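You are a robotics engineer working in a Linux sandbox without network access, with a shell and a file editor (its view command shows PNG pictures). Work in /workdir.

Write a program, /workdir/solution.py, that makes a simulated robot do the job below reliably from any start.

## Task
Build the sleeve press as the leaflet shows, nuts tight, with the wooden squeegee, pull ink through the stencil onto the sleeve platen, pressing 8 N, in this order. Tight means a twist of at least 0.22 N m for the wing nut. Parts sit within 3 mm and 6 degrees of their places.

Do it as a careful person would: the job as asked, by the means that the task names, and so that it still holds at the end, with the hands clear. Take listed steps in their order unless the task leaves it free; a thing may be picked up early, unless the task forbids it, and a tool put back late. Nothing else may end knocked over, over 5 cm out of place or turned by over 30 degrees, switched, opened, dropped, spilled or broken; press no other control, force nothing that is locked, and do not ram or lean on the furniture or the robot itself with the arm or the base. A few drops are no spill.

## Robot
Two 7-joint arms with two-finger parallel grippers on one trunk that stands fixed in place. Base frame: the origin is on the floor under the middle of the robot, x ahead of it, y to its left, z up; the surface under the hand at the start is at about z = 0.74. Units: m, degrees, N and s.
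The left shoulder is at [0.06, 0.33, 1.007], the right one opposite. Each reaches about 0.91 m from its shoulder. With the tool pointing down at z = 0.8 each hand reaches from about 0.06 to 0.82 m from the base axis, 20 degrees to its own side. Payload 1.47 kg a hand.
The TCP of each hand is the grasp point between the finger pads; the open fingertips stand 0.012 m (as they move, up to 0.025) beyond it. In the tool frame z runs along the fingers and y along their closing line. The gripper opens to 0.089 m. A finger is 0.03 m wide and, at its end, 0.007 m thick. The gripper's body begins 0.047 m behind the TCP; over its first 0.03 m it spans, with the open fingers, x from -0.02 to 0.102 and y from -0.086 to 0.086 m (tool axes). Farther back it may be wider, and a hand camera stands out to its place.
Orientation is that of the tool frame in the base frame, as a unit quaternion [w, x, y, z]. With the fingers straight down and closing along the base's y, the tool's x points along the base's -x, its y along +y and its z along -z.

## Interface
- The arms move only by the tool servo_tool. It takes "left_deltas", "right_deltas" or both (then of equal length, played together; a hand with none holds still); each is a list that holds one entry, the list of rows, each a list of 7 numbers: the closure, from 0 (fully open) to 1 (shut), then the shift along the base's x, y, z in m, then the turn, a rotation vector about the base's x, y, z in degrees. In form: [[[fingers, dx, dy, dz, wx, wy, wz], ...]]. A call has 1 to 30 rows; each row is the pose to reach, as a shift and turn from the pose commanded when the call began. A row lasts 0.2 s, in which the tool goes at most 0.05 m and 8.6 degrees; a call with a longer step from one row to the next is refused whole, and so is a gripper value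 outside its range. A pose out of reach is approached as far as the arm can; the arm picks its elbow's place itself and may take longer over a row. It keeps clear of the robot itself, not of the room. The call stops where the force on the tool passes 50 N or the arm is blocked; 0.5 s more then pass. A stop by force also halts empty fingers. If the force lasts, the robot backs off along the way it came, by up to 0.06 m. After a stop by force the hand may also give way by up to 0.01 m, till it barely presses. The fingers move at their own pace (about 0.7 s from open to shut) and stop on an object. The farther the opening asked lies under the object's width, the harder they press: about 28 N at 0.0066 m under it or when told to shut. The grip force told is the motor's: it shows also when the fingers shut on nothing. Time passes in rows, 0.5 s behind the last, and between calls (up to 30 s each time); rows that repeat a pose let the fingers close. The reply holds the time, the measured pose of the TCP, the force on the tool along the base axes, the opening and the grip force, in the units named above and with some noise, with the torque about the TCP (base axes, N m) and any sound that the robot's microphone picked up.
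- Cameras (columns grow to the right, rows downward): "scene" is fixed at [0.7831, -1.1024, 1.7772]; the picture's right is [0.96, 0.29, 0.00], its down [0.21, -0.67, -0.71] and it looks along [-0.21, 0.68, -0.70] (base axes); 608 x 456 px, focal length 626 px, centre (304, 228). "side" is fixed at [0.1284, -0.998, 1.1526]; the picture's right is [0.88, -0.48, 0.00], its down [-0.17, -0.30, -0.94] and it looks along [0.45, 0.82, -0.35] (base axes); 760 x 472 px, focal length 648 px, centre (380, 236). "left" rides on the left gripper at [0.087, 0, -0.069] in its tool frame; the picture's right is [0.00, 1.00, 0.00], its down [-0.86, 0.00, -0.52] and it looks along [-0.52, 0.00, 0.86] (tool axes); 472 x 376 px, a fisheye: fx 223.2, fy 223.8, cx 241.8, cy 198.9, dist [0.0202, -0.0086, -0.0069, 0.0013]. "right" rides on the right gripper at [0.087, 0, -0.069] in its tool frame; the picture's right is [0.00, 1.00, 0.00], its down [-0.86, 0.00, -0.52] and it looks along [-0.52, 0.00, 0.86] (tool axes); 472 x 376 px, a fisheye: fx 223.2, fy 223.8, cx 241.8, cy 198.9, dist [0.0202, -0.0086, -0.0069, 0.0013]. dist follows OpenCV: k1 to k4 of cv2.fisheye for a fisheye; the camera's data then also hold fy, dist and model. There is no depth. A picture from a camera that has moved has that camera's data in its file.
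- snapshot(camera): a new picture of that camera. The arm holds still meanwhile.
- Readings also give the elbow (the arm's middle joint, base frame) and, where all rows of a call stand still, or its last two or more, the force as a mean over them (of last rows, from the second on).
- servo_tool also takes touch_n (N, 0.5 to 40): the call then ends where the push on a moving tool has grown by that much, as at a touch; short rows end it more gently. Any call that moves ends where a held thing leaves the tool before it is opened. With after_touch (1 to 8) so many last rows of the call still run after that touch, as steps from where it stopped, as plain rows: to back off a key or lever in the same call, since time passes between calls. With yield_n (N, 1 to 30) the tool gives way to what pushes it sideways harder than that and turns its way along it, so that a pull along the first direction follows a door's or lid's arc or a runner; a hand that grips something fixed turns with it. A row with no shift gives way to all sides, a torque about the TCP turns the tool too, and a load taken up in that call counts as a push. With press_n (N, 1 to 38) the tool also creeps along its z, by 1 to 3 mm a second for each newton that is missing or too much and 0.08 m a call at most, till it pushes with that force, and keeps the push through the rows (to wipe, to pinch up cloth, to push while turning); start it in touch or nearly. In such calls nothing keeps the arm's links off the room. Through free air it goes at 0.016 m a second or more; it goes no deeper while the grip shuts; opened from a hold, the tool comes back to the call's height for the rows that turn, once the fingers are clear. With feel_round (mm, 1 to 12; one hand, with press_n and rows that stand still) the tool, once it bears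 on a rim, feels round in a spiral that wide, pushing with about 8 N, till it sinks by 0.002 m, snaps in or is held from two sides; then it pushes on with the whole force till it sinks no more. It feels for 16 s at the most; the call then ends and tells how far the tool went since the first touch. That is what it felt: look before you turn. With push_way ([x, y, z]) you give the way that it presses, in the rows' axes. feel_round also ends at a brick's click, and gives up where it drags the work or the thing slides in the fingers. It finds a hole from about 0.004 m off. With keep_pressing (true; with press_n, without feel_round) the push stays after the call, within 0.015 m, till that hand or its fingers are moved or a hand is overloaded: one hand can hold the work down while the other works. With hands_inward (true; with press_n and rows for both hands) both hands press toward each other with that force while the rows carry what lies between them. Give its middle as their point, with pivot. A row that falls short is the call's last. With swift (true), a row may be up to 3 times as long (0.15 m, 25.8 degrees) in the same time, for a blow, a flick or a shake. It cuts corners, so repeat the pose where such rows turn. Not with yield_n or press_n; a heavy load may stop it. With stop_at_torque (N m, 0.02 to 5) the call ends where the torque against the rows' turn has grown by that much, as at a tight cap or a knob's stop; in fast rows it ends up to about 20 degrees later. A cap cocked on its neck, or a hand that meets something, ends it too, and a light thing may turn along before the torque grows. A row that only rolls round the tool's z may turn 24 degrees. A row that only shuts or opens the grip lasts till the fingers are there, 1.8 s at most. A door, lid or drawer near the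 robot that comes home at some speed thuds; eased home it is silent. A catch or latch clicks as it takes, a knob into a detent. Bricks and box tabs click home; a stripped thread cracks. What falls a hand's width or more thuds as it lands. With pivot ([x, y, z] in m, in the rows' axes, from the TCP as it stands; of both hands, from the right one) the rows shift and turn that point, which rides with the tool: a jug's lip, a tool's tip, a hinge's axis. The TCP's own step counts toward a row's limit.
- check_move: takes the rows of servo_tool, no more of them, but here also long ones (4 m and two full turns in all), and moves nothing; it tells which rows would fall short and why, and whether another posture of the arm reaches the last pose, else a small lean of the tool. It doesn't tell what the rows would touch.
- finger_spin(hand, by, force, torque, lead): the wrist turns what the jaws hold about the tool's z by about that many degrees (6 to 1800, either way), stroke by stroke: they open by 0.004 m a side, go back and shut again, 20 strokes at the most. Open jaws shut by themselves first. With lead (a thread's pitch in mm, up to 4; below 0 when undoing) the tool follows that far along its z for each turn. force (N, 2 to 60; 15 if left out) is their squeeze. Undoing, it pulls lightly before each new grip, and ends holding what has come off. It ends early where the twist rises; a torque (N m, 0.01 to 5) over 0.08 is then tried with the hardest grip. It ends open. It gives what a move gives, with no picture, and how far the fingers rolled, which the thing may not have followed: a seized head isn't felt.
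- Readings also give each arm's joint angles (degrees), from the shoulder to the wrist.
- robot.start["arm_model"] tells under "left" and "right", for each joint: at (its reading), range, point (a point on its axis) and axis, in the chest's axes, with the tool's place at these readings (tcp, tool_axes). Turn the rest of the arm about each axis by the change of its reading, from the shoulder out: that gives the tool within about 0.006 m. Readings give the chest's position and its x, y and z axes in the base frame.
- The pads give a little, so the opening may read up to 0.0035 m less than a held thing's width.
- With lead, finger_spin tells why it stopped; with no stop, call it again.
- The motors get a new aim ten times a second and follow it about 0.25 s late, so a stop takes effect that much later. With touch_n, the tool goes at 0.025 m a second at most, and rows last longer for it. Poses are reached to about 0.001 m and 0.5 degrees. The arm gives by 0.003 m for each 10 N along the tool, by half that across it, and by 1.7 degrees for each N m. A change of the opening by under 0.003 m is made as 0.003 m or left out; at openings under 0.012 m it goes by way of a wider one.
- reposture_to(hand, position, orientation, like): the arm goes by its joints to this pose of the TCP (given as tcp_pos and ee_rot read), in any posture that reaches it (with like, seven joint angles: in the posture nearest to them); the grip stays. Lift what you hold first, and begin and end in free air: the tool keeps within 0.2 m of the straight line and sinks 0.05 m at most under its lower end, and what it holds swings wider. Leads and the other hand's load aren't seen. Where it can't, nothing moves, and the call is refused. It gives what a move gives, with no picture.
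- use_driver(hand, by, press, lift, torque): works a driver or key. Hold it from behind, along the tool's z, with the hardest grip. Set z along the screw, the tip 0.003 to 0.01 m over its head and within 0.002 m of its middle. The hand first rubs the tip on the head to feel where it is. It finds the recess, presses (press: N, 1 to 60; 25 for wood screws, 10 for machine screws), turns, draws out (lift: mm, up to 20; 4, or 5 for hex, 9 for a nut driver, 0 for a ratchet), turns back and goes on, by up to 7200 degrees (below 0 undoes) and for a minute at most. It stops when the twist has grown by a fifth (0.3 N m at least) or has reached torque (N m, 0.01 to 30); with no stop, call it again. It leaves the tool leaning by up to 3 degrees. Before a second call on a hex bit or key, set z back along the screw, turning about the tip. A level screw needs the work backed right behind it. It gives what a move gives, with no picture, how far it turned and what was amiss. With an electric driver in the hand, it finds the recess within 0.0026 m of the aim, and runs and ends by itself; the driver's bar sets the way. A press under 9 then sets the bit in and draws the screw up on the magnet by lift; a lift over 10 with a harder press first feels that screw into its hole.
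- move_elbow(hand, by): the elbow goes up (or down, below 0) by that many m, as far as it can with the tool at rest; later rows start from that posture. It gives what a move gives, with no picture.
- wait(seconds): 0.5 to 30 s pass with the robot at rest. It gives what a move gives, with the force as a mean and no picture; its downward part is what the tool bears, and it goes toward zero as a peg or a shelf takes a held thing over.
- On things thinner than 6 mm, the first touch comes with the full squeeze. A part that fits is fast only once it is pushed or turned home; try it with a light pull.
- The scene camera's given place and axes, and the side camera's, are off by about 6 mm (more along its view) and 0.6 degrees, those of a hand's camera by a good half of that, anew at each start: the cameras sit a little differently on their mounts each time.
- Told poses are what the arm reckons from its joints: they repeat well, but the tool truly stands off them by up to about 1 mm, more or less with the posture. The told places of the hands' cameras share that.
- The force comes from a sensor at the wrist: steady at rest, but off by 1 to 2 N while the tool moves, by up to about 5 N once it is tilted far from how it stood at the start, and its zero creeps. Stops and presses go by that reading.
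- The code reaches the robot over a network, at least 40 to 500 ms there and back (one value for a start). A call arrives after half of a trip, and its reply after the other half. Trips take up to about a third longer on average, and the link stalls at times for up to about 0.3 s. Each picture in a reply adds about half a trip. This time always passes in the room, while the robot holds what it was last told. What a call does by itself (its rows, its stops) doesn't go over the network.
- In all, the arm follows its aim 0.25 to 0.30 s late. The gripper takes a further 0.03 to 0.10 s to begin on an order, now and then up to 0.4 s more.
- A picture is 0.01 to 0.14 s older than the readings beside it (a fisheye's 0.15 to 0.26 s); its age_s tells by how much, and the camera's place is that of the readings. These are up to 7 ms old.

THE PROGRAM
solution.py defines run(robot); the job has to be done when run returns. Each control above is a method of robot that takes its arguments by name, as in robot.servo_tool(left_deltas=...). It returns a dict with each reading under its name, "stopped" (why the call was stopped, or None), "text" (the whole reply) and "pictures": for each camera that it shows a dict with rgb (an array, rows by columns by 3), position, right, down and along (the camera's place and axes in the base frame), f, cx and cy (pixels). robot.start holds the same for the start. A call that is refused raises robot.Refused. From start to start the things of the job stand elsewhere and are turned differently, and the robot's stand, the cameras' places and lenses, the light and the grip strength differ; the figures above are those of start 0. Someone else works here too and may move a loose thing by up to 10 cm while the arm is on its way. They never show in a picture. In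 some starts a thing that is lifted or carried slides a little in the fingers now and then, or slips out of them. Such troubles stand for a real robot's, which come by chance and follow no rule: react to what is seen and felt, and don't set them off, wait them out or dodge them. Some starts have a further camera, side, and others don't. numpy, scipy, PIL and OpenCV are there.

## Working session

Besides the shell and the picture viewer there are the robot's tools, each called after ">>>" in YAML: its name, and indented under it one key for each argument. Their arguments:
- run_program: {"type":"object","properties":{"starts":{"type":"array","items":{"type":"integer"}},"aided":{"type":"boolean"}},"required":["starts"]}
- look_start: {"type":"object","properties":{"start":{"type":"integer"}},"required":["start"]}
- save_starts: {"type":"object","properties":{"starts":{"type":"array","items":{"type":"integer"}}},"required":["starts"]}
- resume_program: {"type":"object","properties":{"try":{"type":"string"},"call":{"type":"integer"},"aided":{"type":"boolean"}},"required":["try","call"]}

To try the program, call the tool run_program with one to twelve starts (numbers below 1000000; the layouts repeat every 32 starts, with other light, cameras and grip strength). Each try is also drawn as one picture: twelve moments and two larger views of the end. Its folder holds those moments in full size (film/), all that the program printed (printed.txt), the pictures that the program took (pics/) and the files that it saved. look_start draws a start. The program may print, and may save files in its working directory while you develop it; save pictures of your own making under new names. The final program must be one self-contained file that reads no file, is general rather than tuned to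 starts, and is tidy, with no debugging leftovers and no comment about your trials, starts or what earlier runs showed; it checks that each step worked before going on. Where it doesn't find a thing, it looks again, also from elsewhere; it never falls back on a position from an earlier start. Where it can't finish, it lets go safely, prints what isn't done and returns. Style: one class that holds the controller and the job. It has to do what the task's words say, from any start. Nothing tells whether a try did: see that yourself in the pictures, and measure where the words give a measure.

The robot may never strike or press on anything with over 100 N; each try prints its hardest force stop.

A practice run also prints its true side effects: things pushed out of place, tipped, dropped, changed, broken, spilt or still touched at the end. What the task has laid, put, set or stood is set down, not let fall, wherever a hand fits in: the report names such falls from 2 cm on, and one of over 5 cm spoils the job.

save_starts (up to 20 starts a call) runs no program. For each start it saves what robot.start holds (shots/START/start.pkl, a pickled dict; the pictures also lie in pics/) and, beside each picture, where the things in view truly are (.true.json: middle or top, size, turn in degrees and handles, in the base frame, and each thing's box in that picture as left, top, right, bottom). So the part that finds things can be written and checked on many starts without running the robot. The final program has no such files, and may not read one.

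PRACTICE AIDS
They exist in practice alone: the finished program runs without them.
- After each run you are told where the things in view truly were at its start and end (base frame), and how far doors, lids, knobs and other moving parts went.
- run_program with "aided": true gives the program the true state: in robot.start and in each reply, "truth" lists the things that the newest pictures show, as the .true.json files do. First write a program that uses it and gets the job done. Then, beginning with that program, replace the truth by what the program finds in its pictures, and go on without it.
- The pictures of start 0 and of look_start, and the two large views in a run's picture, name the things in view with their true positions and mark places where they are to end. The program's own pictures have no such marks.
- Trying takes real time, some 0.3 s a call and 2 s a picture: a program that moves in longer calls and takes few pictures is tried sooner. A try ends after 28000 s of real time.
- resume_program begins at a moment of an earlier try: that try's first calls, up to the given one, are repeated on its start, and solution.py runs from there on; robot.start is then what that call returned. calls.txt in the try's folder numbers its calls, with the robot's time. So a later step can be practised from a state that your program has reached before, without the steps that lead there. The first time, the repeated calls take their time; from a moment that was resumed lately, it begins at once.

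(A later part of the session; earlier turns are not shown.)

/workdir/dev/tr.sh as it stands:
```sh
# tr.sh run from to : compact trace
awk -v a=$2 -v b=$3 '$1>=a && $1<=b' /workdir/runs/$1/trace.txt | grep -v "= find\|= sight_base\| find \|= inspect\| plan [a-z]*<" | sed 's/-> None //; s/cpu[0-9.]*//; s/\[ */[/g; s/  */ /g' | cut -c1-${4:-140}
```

```bash
cd /workdir/dev; bash tr.sh 042_start642 250 470 140 | grep -v "refine fitted" | sed 's/ F \[[^]]*\] M[-0-9.]*//' | head -60
```

```text
 251.2 #128 refine <genexpr> moved [0. -0.4 0. ] turn [-0. -0. -0.] sup 0.74 vs press base [-1.2 -1.3 0. ] t0
 251.2 #128 insert <105.5 105.0 28.5|0> 44 2.5
 254.2 #130 = descend <105.5 105.0 79.2|0> 0 -> -0.2 w18.5 <105.6 104.8 79.0|0>
 267.9 #134 = sink 796.0 [0.2 0.1 -0.1] -> 798.2 w18.5 <106.2 105.6 28.2|0>
 269.2 #135 = grip 29 w28.8 <105.9 105.3 26.4|0>
 269.2 #135 confirm spacer<105.0 105.0 -0.0|0> t0
 274.2 #140 refine <genexpr> moved [0.3 0.1 0. ] turn [-0. -0. -0.1] sup 0.71 vs press base [-0.9 -1.2 0. ] t0
 274.2 #140 refine shows moved [-0.1 -0.1 0.4] turn [0.5 0.5 -0.2] sup 0.75 vs rail spacer [-1. -1.3 0.4] t0
 274.2 #141 = plan -> plan(grasp(right w38 l0 g0) fit><105.0 -0.0 44.7|0> c0.0) w88.3 
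 274.2 #141 pick rail<126.0 -304.5 -18.0|0> t0 grasp(right w38 l0 g0)
 281.3 #145 refine pick moved [-1.6 -0.4 0.1] turn [-0. -0. 0.] sup 0.71 vs register rail [-1.3 -1. 0.7] t0
 289.1 #148 = descend <124.5 -304.9 8.7|0> 6 -> -0.7 w46.8 <124.2 -304.7 8.0|0>
 290.5 #149 = grip 28 w37.9 <124.0 -304.5 8.2|0>
 292.3 #150 !! pick stopped in row 5 (right hand): the held thing left the tool; the commanded pose is now the measured one
 292.3 #150 SETBACK rail stopped in row 5 (right hand): the held thing left the tool; the commanded pose is now the measured one
 293.8 #151 = grip 47 w46.8 <123.9 -304.1 64.3|0>
 295.6 #152 untangle
 295.6 #152 inspect rail<123.8 -304.4 37.3|0> t0
 302.9 #158 locate rail ['<123.7 -305.0 -18.0|0> 0.86+0.87']
 302.9 #158 inspect rail<123.7 -305.0 -18.0|0> t0
 310.4 #164 locate rail ['<123.5 -305.0 -18.0|0> 0.84+0.83']
 310.4 #165 = plan -> plan(grasp(right w38 l0 g0) fit><105.0 0.0 44.7|0> c0.6) w88.8 
 310.4 #165 pick rail<123.5 -305.0 -18.0|0> t0 grasp(right w38 l0 g0)
 317.4 #169 refine pick moved [-0.1 -0.3 0.2] turn [-0. -0. -0.1] sup 0.74 vs register rail [-1.3 -1.4 0.8] t0
 325.4 #172 = descend <123.4 -305.3 8.7|0> 6 -> 0.3 w47.3 <123.5 -304.9 9.0|0>
 326.7 #173 = grip 28 w37.9 <123.8 -304.9 9.2|0>
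 335.7 #180 refine <genexpr> moved [-0. -0.1 0. ] turn [-0. 0. 0.1] sup 0.81 vs press base [-0.9 -1.3 0. ] t0
 335.7 #180 refine shows moved [0.3 -0.3 0.6] turn [-0.2 -0.2 0.2] sup 0.68 vs rail spacer [-0.9 -1.2 0.6] t0
 335.7 #180 insert <105.0 0.4 44.7|0> 26 3
 339.6 #183 = descend <105.0 0.4 83.0|0> 0 -> 0.9 w37.9 <104.5 -0.2 84.0|0>
 347.4 #186 = sink 812.2 [0.3 0.2 -0.7] -> 826.8 w37.9 <105.8 0.3 56.8|0>
 354.6 #189 = feel_round <105.8 0.3 56.8|0> 1.3 1.8 -> False w37.9 <105.2 -0.6 54.6|1>
 357.5 #190 = sink 812.2 [0.3 0.2 -0.7] -> 814.1 w37.9 <105.0 -0.3 44.1|0>
 358.8 #191 = grip 47 w47.3 <105.4 -0.2 42.6|1>
 358.8 #191 confirm rail<105.0 0.0 18.0|0> t0
 363.7 #196 refine <genexpr> moved [-0.4 0.2 0. ] turn [-0. 0. -0.1] sup 0.76 vs press base [-1.3 -1.1 0. ] t0
 363.7 #196 refine shows moved [-0. -0.2 -5.5] turn [3.3 0.8 0.2] sup 0.49 vs register rail [-0.3 -0.1 2. ] t5
 363.7 #196 inspect rail<105.0 -0.0 18.0|0> t0
 363.7 #196 park
 377.1 #203 locate rail ['<106.5 0.8 10.2|5> 0.87+0.83']
 377.1 #203 refine close_look moved [1.3 -0. -7. ] turn [4.6 -1. 0.1] sup 0.83 vs register rail [1. 0.1 0.5] t5
 377.1 #203 !! confirm it does not sit in its place
 377.1 #203 SETBACK rail it does not sit in its place
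 377.1 #203 untangle
 377.1 #204 = plan -> plan(grasp(left w38 l0 g0) fit><105.0 20.0 44.7|0> c0.8) w88.8 
 377.1 #204 pick rail<106.5 0.8 10.2|5> t5 grasp(left w38 l0 g0)
 386.1 #208 refine pick moved [-0.5 0.5 0.2] turn [-0. -0. -0.1] sup 0.74 vs register rail [0.6 0.6 -0. ] t5
 392.9 #211 = descend <105.6 19.1 38.4|5> 6 -> 0.1 w47.3 <105.3 18.7 38.6|4>
 394.2 #212 = grip 28 w37.9 <105.4 18.4 38.6|5>
 401.3 #219 refine <genexpr> moved [-0.2 2.4 -0. ] turn [-0. -0. 0.5] sup 0.74 vs press base [0.5 -0.7 0. ] t0
 401.3 #219 refine shows moved [-0.2 1. -1.6] turn [-0.6 -0.6 0. ] sup 0.19 vs rail spacer [64.5 6.5 -1.5] t0
 401.3 #219 SETBACK rail the spacer seems to have been moved
 405.8 #221 = descend <105.8 15.0 35.6|5> 9 -> 35.6 w37.9 <105.8 15.1 71.2|5>
 407.1 #222 = grip 47 w47.3 <105.8 14.9 71.1|5>
 408.9 #223 untangle
 408.9 #223 survey
 425.1 #231 park
 440.8 #240 refine <genexpr> moved [-0.2 -0.2 -0. ] turn [0. 0. 0.1] sup 0.71 vs press base [0.3 -1. 0. ] t0
 440.8 #240 refine <genexpr> moved [-0.7 1. -0. ] turn [0. 0. 0.8] sup 0.71 vs press base [0.3 -1. 0. ] t0
 440.8 #240 take_stock [8]
```

```bash
cd /workdir && ls dev | head -100 && cmp solution.py dev/final_037.txt && wc -l dev/p*_*.py dev/p*.txt 2>/dev/null; cat dev/build.sh
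```

```text
X.pkl
bak_p1_geo_035.txt
bak_p1_geo_037.txt
bak_p1_geo_041.txt
bak_p2_030.txt
bak_p2_model_033.txt
bak_p2_model_035.txt
bak_p2_model_037.txt
bak_p2_model_041.txt
bak_p3_028.txt
bak_p3_030.txt
bak_p3_vis_033.txt
bak_p3_vis_035.txt
bak_p3_vis_037.txt
bak_p3_vis_041.txt
bak_p4_028.txt
bak_p4_030.txt
bak_p4_031.txt
bak_p4_plan_033.txt
bak_p4_plan_035.txt
bak_p4_plan_037.txt
bak_p4_plan_041.txt
bak_p5_027.txt
bak_p5_028.txt
bak_p5_030.txt
bak_p5_031.txt
bak_p5_job_033.txt
bak_p5_job_035.txt
bak_p5_job_037.txt
bak_p5_job_041.txt
build.sh
cal.pkl
col.py
data.py
dbg.py
e1.py
e10.py
e11.py
e12.py
e13.py
e14.py
e2.py
e3.py
e4.py
e5.py
e6.py
e7.py
e8.py
e9.py
final_037.txt
kin.py
lg.py
lib0.py
lib1.py
lib2.py
mk.py
mock.py
mont.py
old_p5.txt
p1_geo.py
p2_model.py
p3_vis.py
p4_plan.py
p5_job.py
probe_038.txt
ref.pkl
sub.py
summ.py
summ2.py
t1.py
t10.py
t11.py
t12.py
t13.py
t14.py
t15.py
t16.py
t17.py
t18.py
t19.py
t2.py
t20.py
t21.py
t21s.py
t22.py
t23.py
t24.py
t25.py
t26.py
t27.py
t28.py
t3.py
t30.py
t31.py
t32.py
t33.py
t34.py
t4.py
t40.py
t41.py
  112 dev/p1_geo.py
  197 dev/p2_model.py
  439 dev/p3_vis.py
  322 dev/p4_plan.py
  864 dev/p5_job.py
   19 dev/probe_038.txt
 1953 total
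cd /workdir/dev; cat p1_geo.py p2_model.py p3_vis.py p4_plan.py p5_job.py > ../solution.py
[ "$1" = dbg ] && cat dbg.py >> ../solution.py
python -m py_compile ../solution.py && wc -l ../solution.py
```

```bash
cd /workdir/dev && cat p5_job.py | head -450
```

```text
# ---------------------------------------------------------------- the job

SIDE = {'left': 1, 'right': -1}
STIFFNESS, HEAVIEST_LOAD, ATTEMPTS = 6.7, 8, 16
USUAL_POSTURE = [-13, -35, -10, 129, -6, 85, 24]
PRINT_FORCE, SQUEEGEE_WEIGHT = 8, 0.7
STROKE_START, STROKE_END, STENCIL_LEVEL = 64, -74, 32.5
TIGHT_TORQUE, NUT_SEAT, RACK_DEPTH = 0.4, 33, 19
LOOSE, PLACED, FAST, FITTED = range(4)

# The leaflet's steps. For each part: its places in the press frame, its turns there, how far over its place it meets
# the tip of its post and how far over it it may come to rest.
LEAFLET = {
    'spacer': ([(x, y, 0) for x, y in STUDS], range(0, 360, 30), 44, 2.5),
    'rail': ([(105, 0, 18)], (90, 270), 26, 3),
    'washer': ([(x, y, 30) for x, y in STUDS], range(0, 360, 30), 14, 8),
    'nut': ([(x, y, 40) for x, y in STUDS], range(0, 360, 30), 4, 1.5),
    'fork': ([(105, 0, 30)], (90, 270), 9, 6.5),
    'riser': ([(-5, 0, 0)], (0, 180), 26, 2.5),
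    'platen': ([(-5, 0, 17)], (0, 180), 9, 2.5),
    'pad': ([(x, y, 0) for x, y in PEGS], range(0, 360, 30), 12, 9),
    'screen': ([(-5, 0, 30)], (0,), 13, 4.5),
}
# What each part goes on or over. That lies loose, so it may have been moved since it was fitted.
BENEATH = dict(rail='spacer', washer='rail', nut='washer', platen='riser', pad='platen', screen='platen',
               squeegee='screen')
# How many of each part there are, in the order in which they are easiest to make out.
STOCK = dict(screen=1, rail=1, platen=1, squeegee=1, riser=1, pad=2, fork=1, spacer=2, washer=2, nut=2)
# How the fingers come down on a part to fasten it: (their opening, the height of their tips, turns of the hand).
FASTENINGS = {'nut': (47, 13.5, (0, 180)), 'fork': (31, 23, (90, 270)), 'pad': (12, 30, range(0, 360, 30))}


class PressBuilder:
    """Controls the robot and does the job. A step that doesn't work out raises RuntimeError and is tried afresh."""

    def __init__(self, robot):
        self.robot = robot
        self.state = dict(robot.start)
        chest = frame(np.array(self.state['chest position']) * 1000, np.transpose(self.state['chest axes']))
        self.shoulder = {hand: apply(chest, np.array(self.state['arm_model'][hand]['point'][0]) * 1000)
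                         for hand in SIDE}
        self.opening = dict.fromkeys(SIDE, OPEN)
        self.mount = dict.fromkeys(SIDE, np.eye(4))
        self.hand = 'right'
        self.base = frame((520, 0, 770))
        self.stand = frame((500, 0, TABLE_LEVEL))
        self.parts, self.sought_in_vain = [], []
        self.latest = self.load = self.blank = None
        self.setbacks = 0
        self.random = np.random.default_rng(0)

    def whim(self):
        """A random amount that grows with the setbacks, so that a step isn't tried the same way each time."""
        return min(self.setbacks, 3) * self.random.random()

    # ------------------------------------------------------------ readings of the working hand

    def reading(self, name):
        return np.array(self.state[f'{self.hand}_{name}'], float)

    def tool(self):
        turn = Rotation.from_quat(np.roll(self.reading('ee_rot'), -1))
        return frame(self.reading('tcp_pos') * 1000, turn.as_matrix())

    def roll(self):
        """How far the wrist is rolled from the middle of its range, counted like a twist."""
        return SIDE[self.hand] * self.reading('joint angles')[6]

    def holds(self, width):
        return max(width - 5, 1.2) < self.reading('width') * 1000 < width + 2.5

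    # ------------------------------------------------------------ motion

    def rows(self, poses):
        start = self.tool()
        return [[1 - self.opening[self.hand] / OPEN, *(pose[:3, 3] - start[:3, 3]) / 1000,
                 *rotvec(pose[:3, :3] @ start[:3, :3].T)] for pose in poses]

    def follow(self, poses, shift=45, turn=8.2, **options):
        """Moves through the poses. Returns True if a stop that the options ask for cut it short."""
        poses = [unstretched(self.shoulder[self.hand], pose) for pose in poses]
        for _ in range(12):
            poses = spaced([self.tool(), *poses], shift, turn)
            self.state.update(self.robot.servo_tool(**{f'{self.hand}_deltas': [self.rows(poses[:30])]}, **options))
            stopped = self.state['stopped']
            if self.latest and self.latest.name in FASTENINGS and re.search('snap|click', self.state['text']):
                self.latest.stage = FAST
            if stopped and 'left the tool' in stopped and not self.load:
                away = [norm((inv(self.tool()) @ pose - np.eye(4)) * [50, 50, 50, 1]) for pose in poses[:30]]
                poses = poses[np.argmin(away):]
            elif stopped and 'asked' not in stopped:
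                raise RuntimeError(stopped)
            elif stopped or len(poses) <= 30:
                return bool(stopped)
            else:
                poses = poses[30:]
        raise RuntimeError('the arm makes no headway')

    def step(self, by, **options):
        return self.follow([shifted(self.tool(), by)], **options)

    def spin(self, start, by, pace, **options):
        """Rolls the tool from a pose about that pose's own axis; positive is anticlockwise from above."""
        return self.follow([start @ frame(turn=-UP * by * k / 3) for k in (1, 2, 3)], turn=pace, **options)

    def grip(self, opening):
        self.opening[self.hand] = max(opening, 0)
        self.follow([self.tool()] * 2)

    def bulk(self, tool):
        """Points of the hand and its load at a tool pose, in the press frame."""
        points = gripper_points(20, 20) + ((self.load.points,) if self.load else ())
        return apply(inv(self.base) @ tool, np.vstack(points))

    def hover(self, tool):
        """The pose lifted to where the hand and its load pass over all parts."""
        points = self.bulk(tool)
        level = height_under(self.load.skyline, points) if self.load else SAFE_LEVEL
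        return shifted(tool, UP * max(0, np.max(level - points[:, 2])))

    def meets_stand(self, tool):
        points = self.bulk(tool)
        return np.any(points[:, 2] < stand_level(self.stand, points, 22))

    def drawn_back(self, tool, by):
        """The pose moved toward the robot; along the load if that points away from the robot."""
        way = unit(tool[:3, 0] * [1, 1, 0]) if self.load else self.base[:3, 0]
        share = way @ self.base[:3, 0]
        return shifted(tool, -by * (way * np.sign(share) if abs(share) > 0.6 else self.base[:3, 0]))

    def rise(self):
        """Goes straight up and clear. A load that turns out to be caught on something is lowered again and left."""
        start = self.tool()
        height = self.hover(start)[2, 3] - start[2, 3]
        if height > 3:
            self.follow([shifted(start, UP * min(h, height)) for h in (3, 8, 16, 30, height)])
            if self.load and (pull := -self.reading('contact_force')[2]) > HEAVIEST_LOAD:
                self.follow([start], shift=4, touch_n=min(pull + 4, 40))
                self.release()
                raise RuntimeError('it is caught')

    def cross(self, target, settle=0):
        """Goes up and across to above a pose, round the leaflet's stand."""
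        self.rise()
        start, end = self.tool(), self.hover(target)
        for back in range(0, 300, 30):
            first, last = self.drawn_back(start, back), self.drawn_back(end, back * self.meets_stand(end))
            path = [self.hover(pose) for pose in route(self.shoulder[self.hand], first, self.roll(), last)]
            if not any(self.meets_stand(pose) for pose in path):
                break
        path = [start] + [first] * (2 if back else 0) + path + [end] * (settle + bool(back))
        self.follow([self.hover(pose) for pose in spaced(path, 45, 8.2)])

    def travel(self, target, settle=0):
        """Goes to above a pose; by way of the parking place if the arm gets tangled on the direct way."""
        self.cross(target, settle)
        if self.tangled():
            self.park()
            self.cross(target, settle)

    def descend(self, target, gentle=6, touch=3):
        """Goes straight down to a pose, slowly at last, unless it touches something. Returns the height left."""
        def left():
            return self.tool()[2, 3] - target[2, 3]

        for level, shift, force in ((gentle, 45, touch + 2), (0, 1.01, touch)):
            if left() > level + 0.2 and self.follow([shifted(target, UP * level)], shift, touch_n=force):
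                if left() > level + 3:
                    break
        return left()

    def go_over(self, target):
        """Comes to rest exactly above a pose."""
        self.travel(target)
        above = unstretched(self.shoulder[self.hand], self.hover(target))
        if norm(self.tool()[:3, 3] - above[:3, 3]) > 6 or norm(rotvec(self.tool()[:3, :3] @ above[:3, :3].T)) > 3:
            raise RuntimeError('the hand does not get there')

    def reaches(self, *targets):
        """Asks the robot whether the hand gets down to each of the poses in turn."""
        poses, roll, start = [], self.roll(), self.tool()
        for target in targets:
            path = route(self.shoulder[self.hand], start, roll, target)
            path = [self.hover(pose) for pose in path[::-6][::-1]] + [target, self.hover(target)]
            poses += [unstretched(self.shoulder[self.hand], pose) for pose in path]
            start, roll = target, winding(self.shoulder[self.hand], target)
        try:
            return 'short' not in self.robot.check_move(**{f'{self.hand}_deltas': [self.rows(poses[:30])]})['text']
        except self.robot.Refused:
            return False

    def tangled(self):
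        """Whether the arm has wound round to the stop of a shoulder joint or locked its elbow."""
        joints = self.reading('joint angles')
        return max(abs(joints[0]), abs(joints[2])) > 166 or joints[3] < 25

    def park(self):
        """Brings the arm out of the other's way, and back to its usual posture if it has got tangled."""
        pose, was_tangled = parked(self.shoulder[self.hand]), self.tangled()
        self.cross(pose)
        if was_tangled or self.tangled() or norm((self.tool() - pose)[:3, 3]) > 40:
            turn = np.roll(Rotation.from_matrix(pose[:3, :3]).as_quat(), 1)
            with suppress(self.robot.Refused):
                self.state.update(self.robot.reposture_to(hand=self.hand, position=(pose[:3, 3] / 1000).tolist(),
                                                          orientation=turn.tolist(), like=USUAL_POSTURE))

    def untangle(self):
        if self.tangled():
            self.park()

    def use(self, hand):
        if hand != self.hand:
            self.park()
            self.hand = hand

    # ------------------------------------------------------------ looking

    def look(self):
        """A view from the working hand, without its own fingers and their load."""
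        reply = self.robot.snapshot(camera=self.hand)
        self.state.update(reply)
        view, tool = make_view(reply['pictures'][self.hand], self.mount[self.hand]), self.tool()
        fingers, rest = gripper_boxes(*[self.reading('width') * 1000] * 2)
        own = [lattice(ranges, 12) for ranges in fingers + rest[:5]] + ([self.load.points] if self.load else [])
        for points in own:
            paint(view.usable, project(view, apply(tool, points)), 0, 4)
        return view

    def look_from(self, tool):
        options = [self.drawn_back(self.hover(tool), back) for back in range(0, 300, 15)]
        self.travel(next((pose for pose in options if not self.meets_stand(pose)), options[-1]), settle=2)
        return self.look()

    def look_down(self, camera, azimuth):
        """A view with the camera at a place, or as near to it as the arm gets."""
        turn = tool_turn(azimuth)
        return self.look_from(frame(within_reach(self.shoulder[self.hand], camera - turn @ CAMERA), turn))

    def sight(self, tool, sides=(35, -35)):
        """Views from either side of the way down to a pose."""
        above = self.hover(tool)
        return [self.look_from(shifted(above, tool[:3, 1] * [1, 1, 0] * side)) for side in sides]

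    def things(self, without=None):
        """The shapes and poses of the parts that are known to lie somewhere."""
        return [(SHAPES[part.name], part.pose) for part in self.parts
                if part.pose is not None and part is not without and part is not (self.load and self.load.part)]

    def ground(self, without=None):
        return height_maps(self.base, self.stand, self.things(without))

    def sight_base(self, views, reaches=(5, 4, 3, 2), guess=None):
        """Updates the base's pose, which a push may have changed."""
        base, support = max((refine(BASE, start, views, (3, 3, 0.01, 0.01, 0.01, 1), reaches, self.things())
                             for start in (self.base, guess) if start is not None), key=lambda fit: fit[1])
        if support > 0.3:
            for part in self.parts:
                if part.stage > LOOSE:
                    part.pose = base @ inv(self.base) @ part.pose
            self.base = base

    def shows(self, part, views, if_hidden=False):
        """Whether the views show a part where it is thought to be."""
        shape, others = SHAPES[part.name], [(BASE, self.base), *self.things(part)]
        if sum(match_edges(shape, part.pose, view, 2, others).outline.sum() for view in views) < 30:
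            return if_hidden
        pose, support = refine(shape, part.pose, views, (2, 2, 3, 3, 3, 3), others=others)
        return support > 0.33 and coincide(shape, pose, part.pose)

    def review(self, name, place):
        """Looks at the press before a part goes on: where the base stands, and whether what is beneath is in place."""
        past_load = 80 * np.sign(place[:3, 1] @ (self.shoulder[self.hand] - place[:3, 3]))
        views = self.sight(place, [past_load] * (name in ('rail', 'platen')) + [35, -35])
        self.sight_base(views[-2:])
        for part in self.parts:
            if (part.name == BENEATH.get(name) and norm((part.pose - place)[:2, 3]) < 195 and not part.doubted
                    and not self.shows(part, views, if_hidden=True)):
                part.stage, part.sure, part.doubted = PLACED, False, True
                raise RuntimeError(f'the {part.name} seems to have been moved')

    def side_views(self, offset):
        side = SIDE[self.hand]
        return [self.look_down(apply(self.base, [offset, side * y, 230]), side * 90) for y in (480, 330, 180)]

    def touch_base(self):
        """Feels the height of the base's top."""
        self.opening[self.hand] = 0
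        for place in ((-20, 75), (20, 60), (-60, 90)):
            spot = apply(self.base, [place[0], SIDE[self.hand] * place[1], fingertip(0) - 8])
            target = frame(spot, tool_turn(bearing(spot - self.shoulder[self.hand])))
            self.go_over(target)
            if 1 < self.descend(target, 15, 2) < 15:
                level = self.tool()[2, 3] - fingertip(0)
                self.rise()
                self.opening[self.hand] = OPEN
                return level
        raise RuntimeError('the base is not where it seemed to be')

    def get_bearings(self):
        """Finds the press, calibrates both hand cameras on it and finds the parts."""
        views = []
        for self.hand, side in SIDE.items():
            inward = -30 * side * (1 + self.whim())
            views.append(self.look_down(self.shoulder[self.hand] + [410, inward, 95], 90 * side))
            self.park()
        self.base, views = find_base(views, self.base[2, 3]), []
        self.stand, levels = frame((290, 0, TABLE_LEVEL)), []
        for hand in ('right', 'left'):
            self.use(hand)
            own = self.side_views(-20 * self.whim())
            middle = within_reach(self.shoulder[hand], apply(self.base, [0, 0, 130]), 610)
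            self.travel(frame(middle, self.tool()[:3, :3]))
            for roll in SIDE[hand] * np.array([135, 45, -45, -135]):
                self.spin(self.tool(), roll - self.roll(), 23)
                self.follow([self.tool()] * 2)
                own.append(self.look())
            mount, self.base, _ = calibrate(own, find_base(own[3:], self.base[2, 3]), np.eye(4), 3,
                                            (14, 12, 10, 8, 5, 4, 3, 2))
            levels.append(self.touch_base())
            self.base[2, 3] = levels[-1]
            self.mount[hand], self.base, support = calibrate(own, self.base, mount, 0.01, (4, 3, 2, 2))
            if support < 0.4:
                raise RuntimeError('the press is not made out')
            views += own
        self.base[2, 3] = np.mean(levels)
        self.stand = find_stand(views, self.base)
        self.parts = [SimpleNamespace(name=name, pose=None, home=None, stage=LOOSE, sure=False, doubted=False, stuck=0,
                                      fumbled=0) for name, count in STOCK.items() for _ in range(count)]
        self.take_stock(views)
        for part in self.parts:
            part.first_seen = part.pose

    def misses_at(self, place):
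        """How often a close look has failed to show a part at about this place."""
        return sum(norm((place - other)[:2]) < 45 for other in self.sought_in_vain)

    def take_stock(self, views):
        """Finds all loose parts in views of the whole work place."""
        loose = [part for part in self.parts if part.stage == LOOSE]
        for part in loose:
            part.pose = None
        for name in STOCK:
            sought = [part for part in loose if part.name == name]
            fits = [fit for fit in (locate(name, views, self.ground()) if sought else [])
                    if fit.agreement > 0.4 and fit.merit > 0.9 + 0.2 * self.misses_at(fit.centre)]
            for part, fit in zip(sought, fits):
                part.pose, part.sure = fit.pose, fit.merit > 1.3 and tilt_of(fit.pose) < 1 and len(RESTS[name]) == 1

    def survey(self):
        """Looks over the whole work place again, from other places than before."""
        views, offset = [], self.random.uniform(-90, 40)
        for hand in sorted(SIDE, key=lambda hand: hand != self.hand):
            self.use(hand)
            self.opening[hand] = OPEN
            views += self.side_views(offset) + [self.look_down(apply(self.base, [offset, 0, 230]), SIDE[hand] * -45)]
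        self.sight_base(views, (8, 6, 4, 3, 2), find_base(views, self.base[2, 3]))
        self.take_stock(views)
        self.latest = None

    def close_look(self, part, centre):
        """Looks for a part from close by round a place. Returns the poses that fit, with their merits."""
        shape = SHAPES[part.name]
        self.use(min(SIDE, key=lambda hand: norm(centre - self.shoulder[hand]) - 40 * (hand == self.hand)))
        self.opening[self.hand] = OPEN
        azimuth = bearing(centre - self.shoulder[self.hand]) + self.random.uniform(-20, 20)
        over = np.append(centre[:2], self.base[2, 3] + 150 + 0.6 * shape.radius)
        views = [self.look_down(over + rot([0, 0, azimuth]) @ [x, y, 0], azimuth)
                 for x, y in ((0, 60), (65 + 0.3 * shape.radius, 0), (0, -60))]
        seats = [self.base @ seat for seat in self.seats(part.name)]
        seats = [seat for seat in seats if norm((seat[:3, 3] - centre)[:2]) < 40]
        fits = [(fit.merit - norm(fit.centre - centre) / 500, fit.pose)
                for fit in locate(part.name, views, self.ground(part), centre, 130, seats)
                if fit.agreement > 0.35 and fit.merit > (0.8 if norm(fit.centre - centre) < 15 else 1)]
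        if part.stage == PLACED:
            pose, support = refine(shape, part.pose, views, (3, 3, 5, 8, 8, 15), (6, 4, 3, 2, 2, 1.5),
                                   [(BASE, self.base), *self.things(part)])
            fits += [(0.8 + support, pose)] * bool(support > 0.35)
        return sorted(fits, key=lambda fit: -fit[0])

    def inspect(self, part):
        """Takes a close look for a part round the place where it was last known."""
        shape = SHAPES[part.name]
        centre = apply(part.pose, shape.centre)
        fits = self.close_look(part, centre)
        if not fits:
            part.pose, part.stage = None, LOOSE
            self.sought_in_vain.append(centre)
            raise RuntimeError('it is not where it was')
        part.pose = fits[0][1]
        part.sure = norm(apply(part.pose, shape.centre) - centre) < 45

    def comb(self, part):
        """Looks closely at one patch of the work place after another until a missing part shows."""
        patches = apply(self.base, box((-120, 90), range(-450, 451, 150), [0]) + self.random.uniform(-30, 30, 3))
        for centre in sorted(patches, key=lambda patch: norm(patch - self.tool()[:3, 3])):
            if fits := self.close_look(part, centre):
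                part.pose, part.sure = fits[0][1], False
                return
        raise RuntimeError('it is not to be seen')

    def find(self, name):
        """A part of this name that is still to be fitted, with its pose freshly known."""
        def known():
            return [part for part in sought if part.pose is not None]

        def effort(part):
            way = norm(part.pose[:3, 3] - self.tool()[:3, 3]) + 1000 * (tilt_of(part.pose) > 35) + 600 * self.whim()
            return part.stage == LOOSE, part.stuck, part is not self.latest, way

        sought = [part for part in self.parts if part.name == name and part.stage < FAST]
        if not known():
            self.survey()
        if not known() and name == 'spacer':
            self.sweep_platen()
        if not known():
            self.comb(sought[0])
        self.latest = min(known(), key=effort)
        for _ in range(2):
            if not self.latest.sure:
                self.inspect(self.latest)
        return self.latest

    # ------------------------------------------------------------ handling

    def plan(self, part, goals):
        """The best way within reach to bring a part to a goal or, failing that, to a better place to start from."""
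        ground = self.ground(part)
        if part.fumbled > 2:
            self.nudge(part, ground)
            raise RuntimeError('it lies awkwardly')
        options = list(grasps(part.name, part.pose, ground))
        fitter = min(SIDE, key=lambda hand: min(norm(goal[:3, 3] - self.shoulder[hand]) for goal in goals))
        spots = [spot for spot in free_spots(part.name, ground)
                 if norm((spot - part.pose[:3, 3])[:2]) > 25 and not self.misses_at(spot)]
        spots.sort(key=lambda spot: (not 260 < norm((spot - self.shoulder[fitter])[:2]) < 660, 60 * self.whim()
                                     + 2 * norm(spot - part.pose[:3, 3]) + norm(spot - goals[0][:3, 3])))
        plans = []
        for hand, shoulder in self.shoulder.items():
            own = [SimpleNamespace(**{**vars(grasp), 'hand': hand, 'cost': grasp.cost + self.whim()
                                      + strain(shoulder, grasp.tool, self.base) + 0.3 * (hand != self.hand)})
                   for grasp in options]
            own = sorted((grasp for grasp in own if grasp.cost < np.inf), key=lambda grasp: grasp.cost)
            if tilt_of(part.pose) < 35:
                plans += sorted(fittings(shoulder, part.name, own[:150], goals, ground), key=lambda plan: plan.cost)[:8]
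            plans += islice(stagings(shoulder, part.name, own, spots, ground), 8)
        for plan in sorted(plans, key=lambda plan: plan.cost + 8 * (plan.goal is None)):
            self.use(plan.grasp.hand)
            if self.reaches(plan.grasp.tool, plan.place):
```

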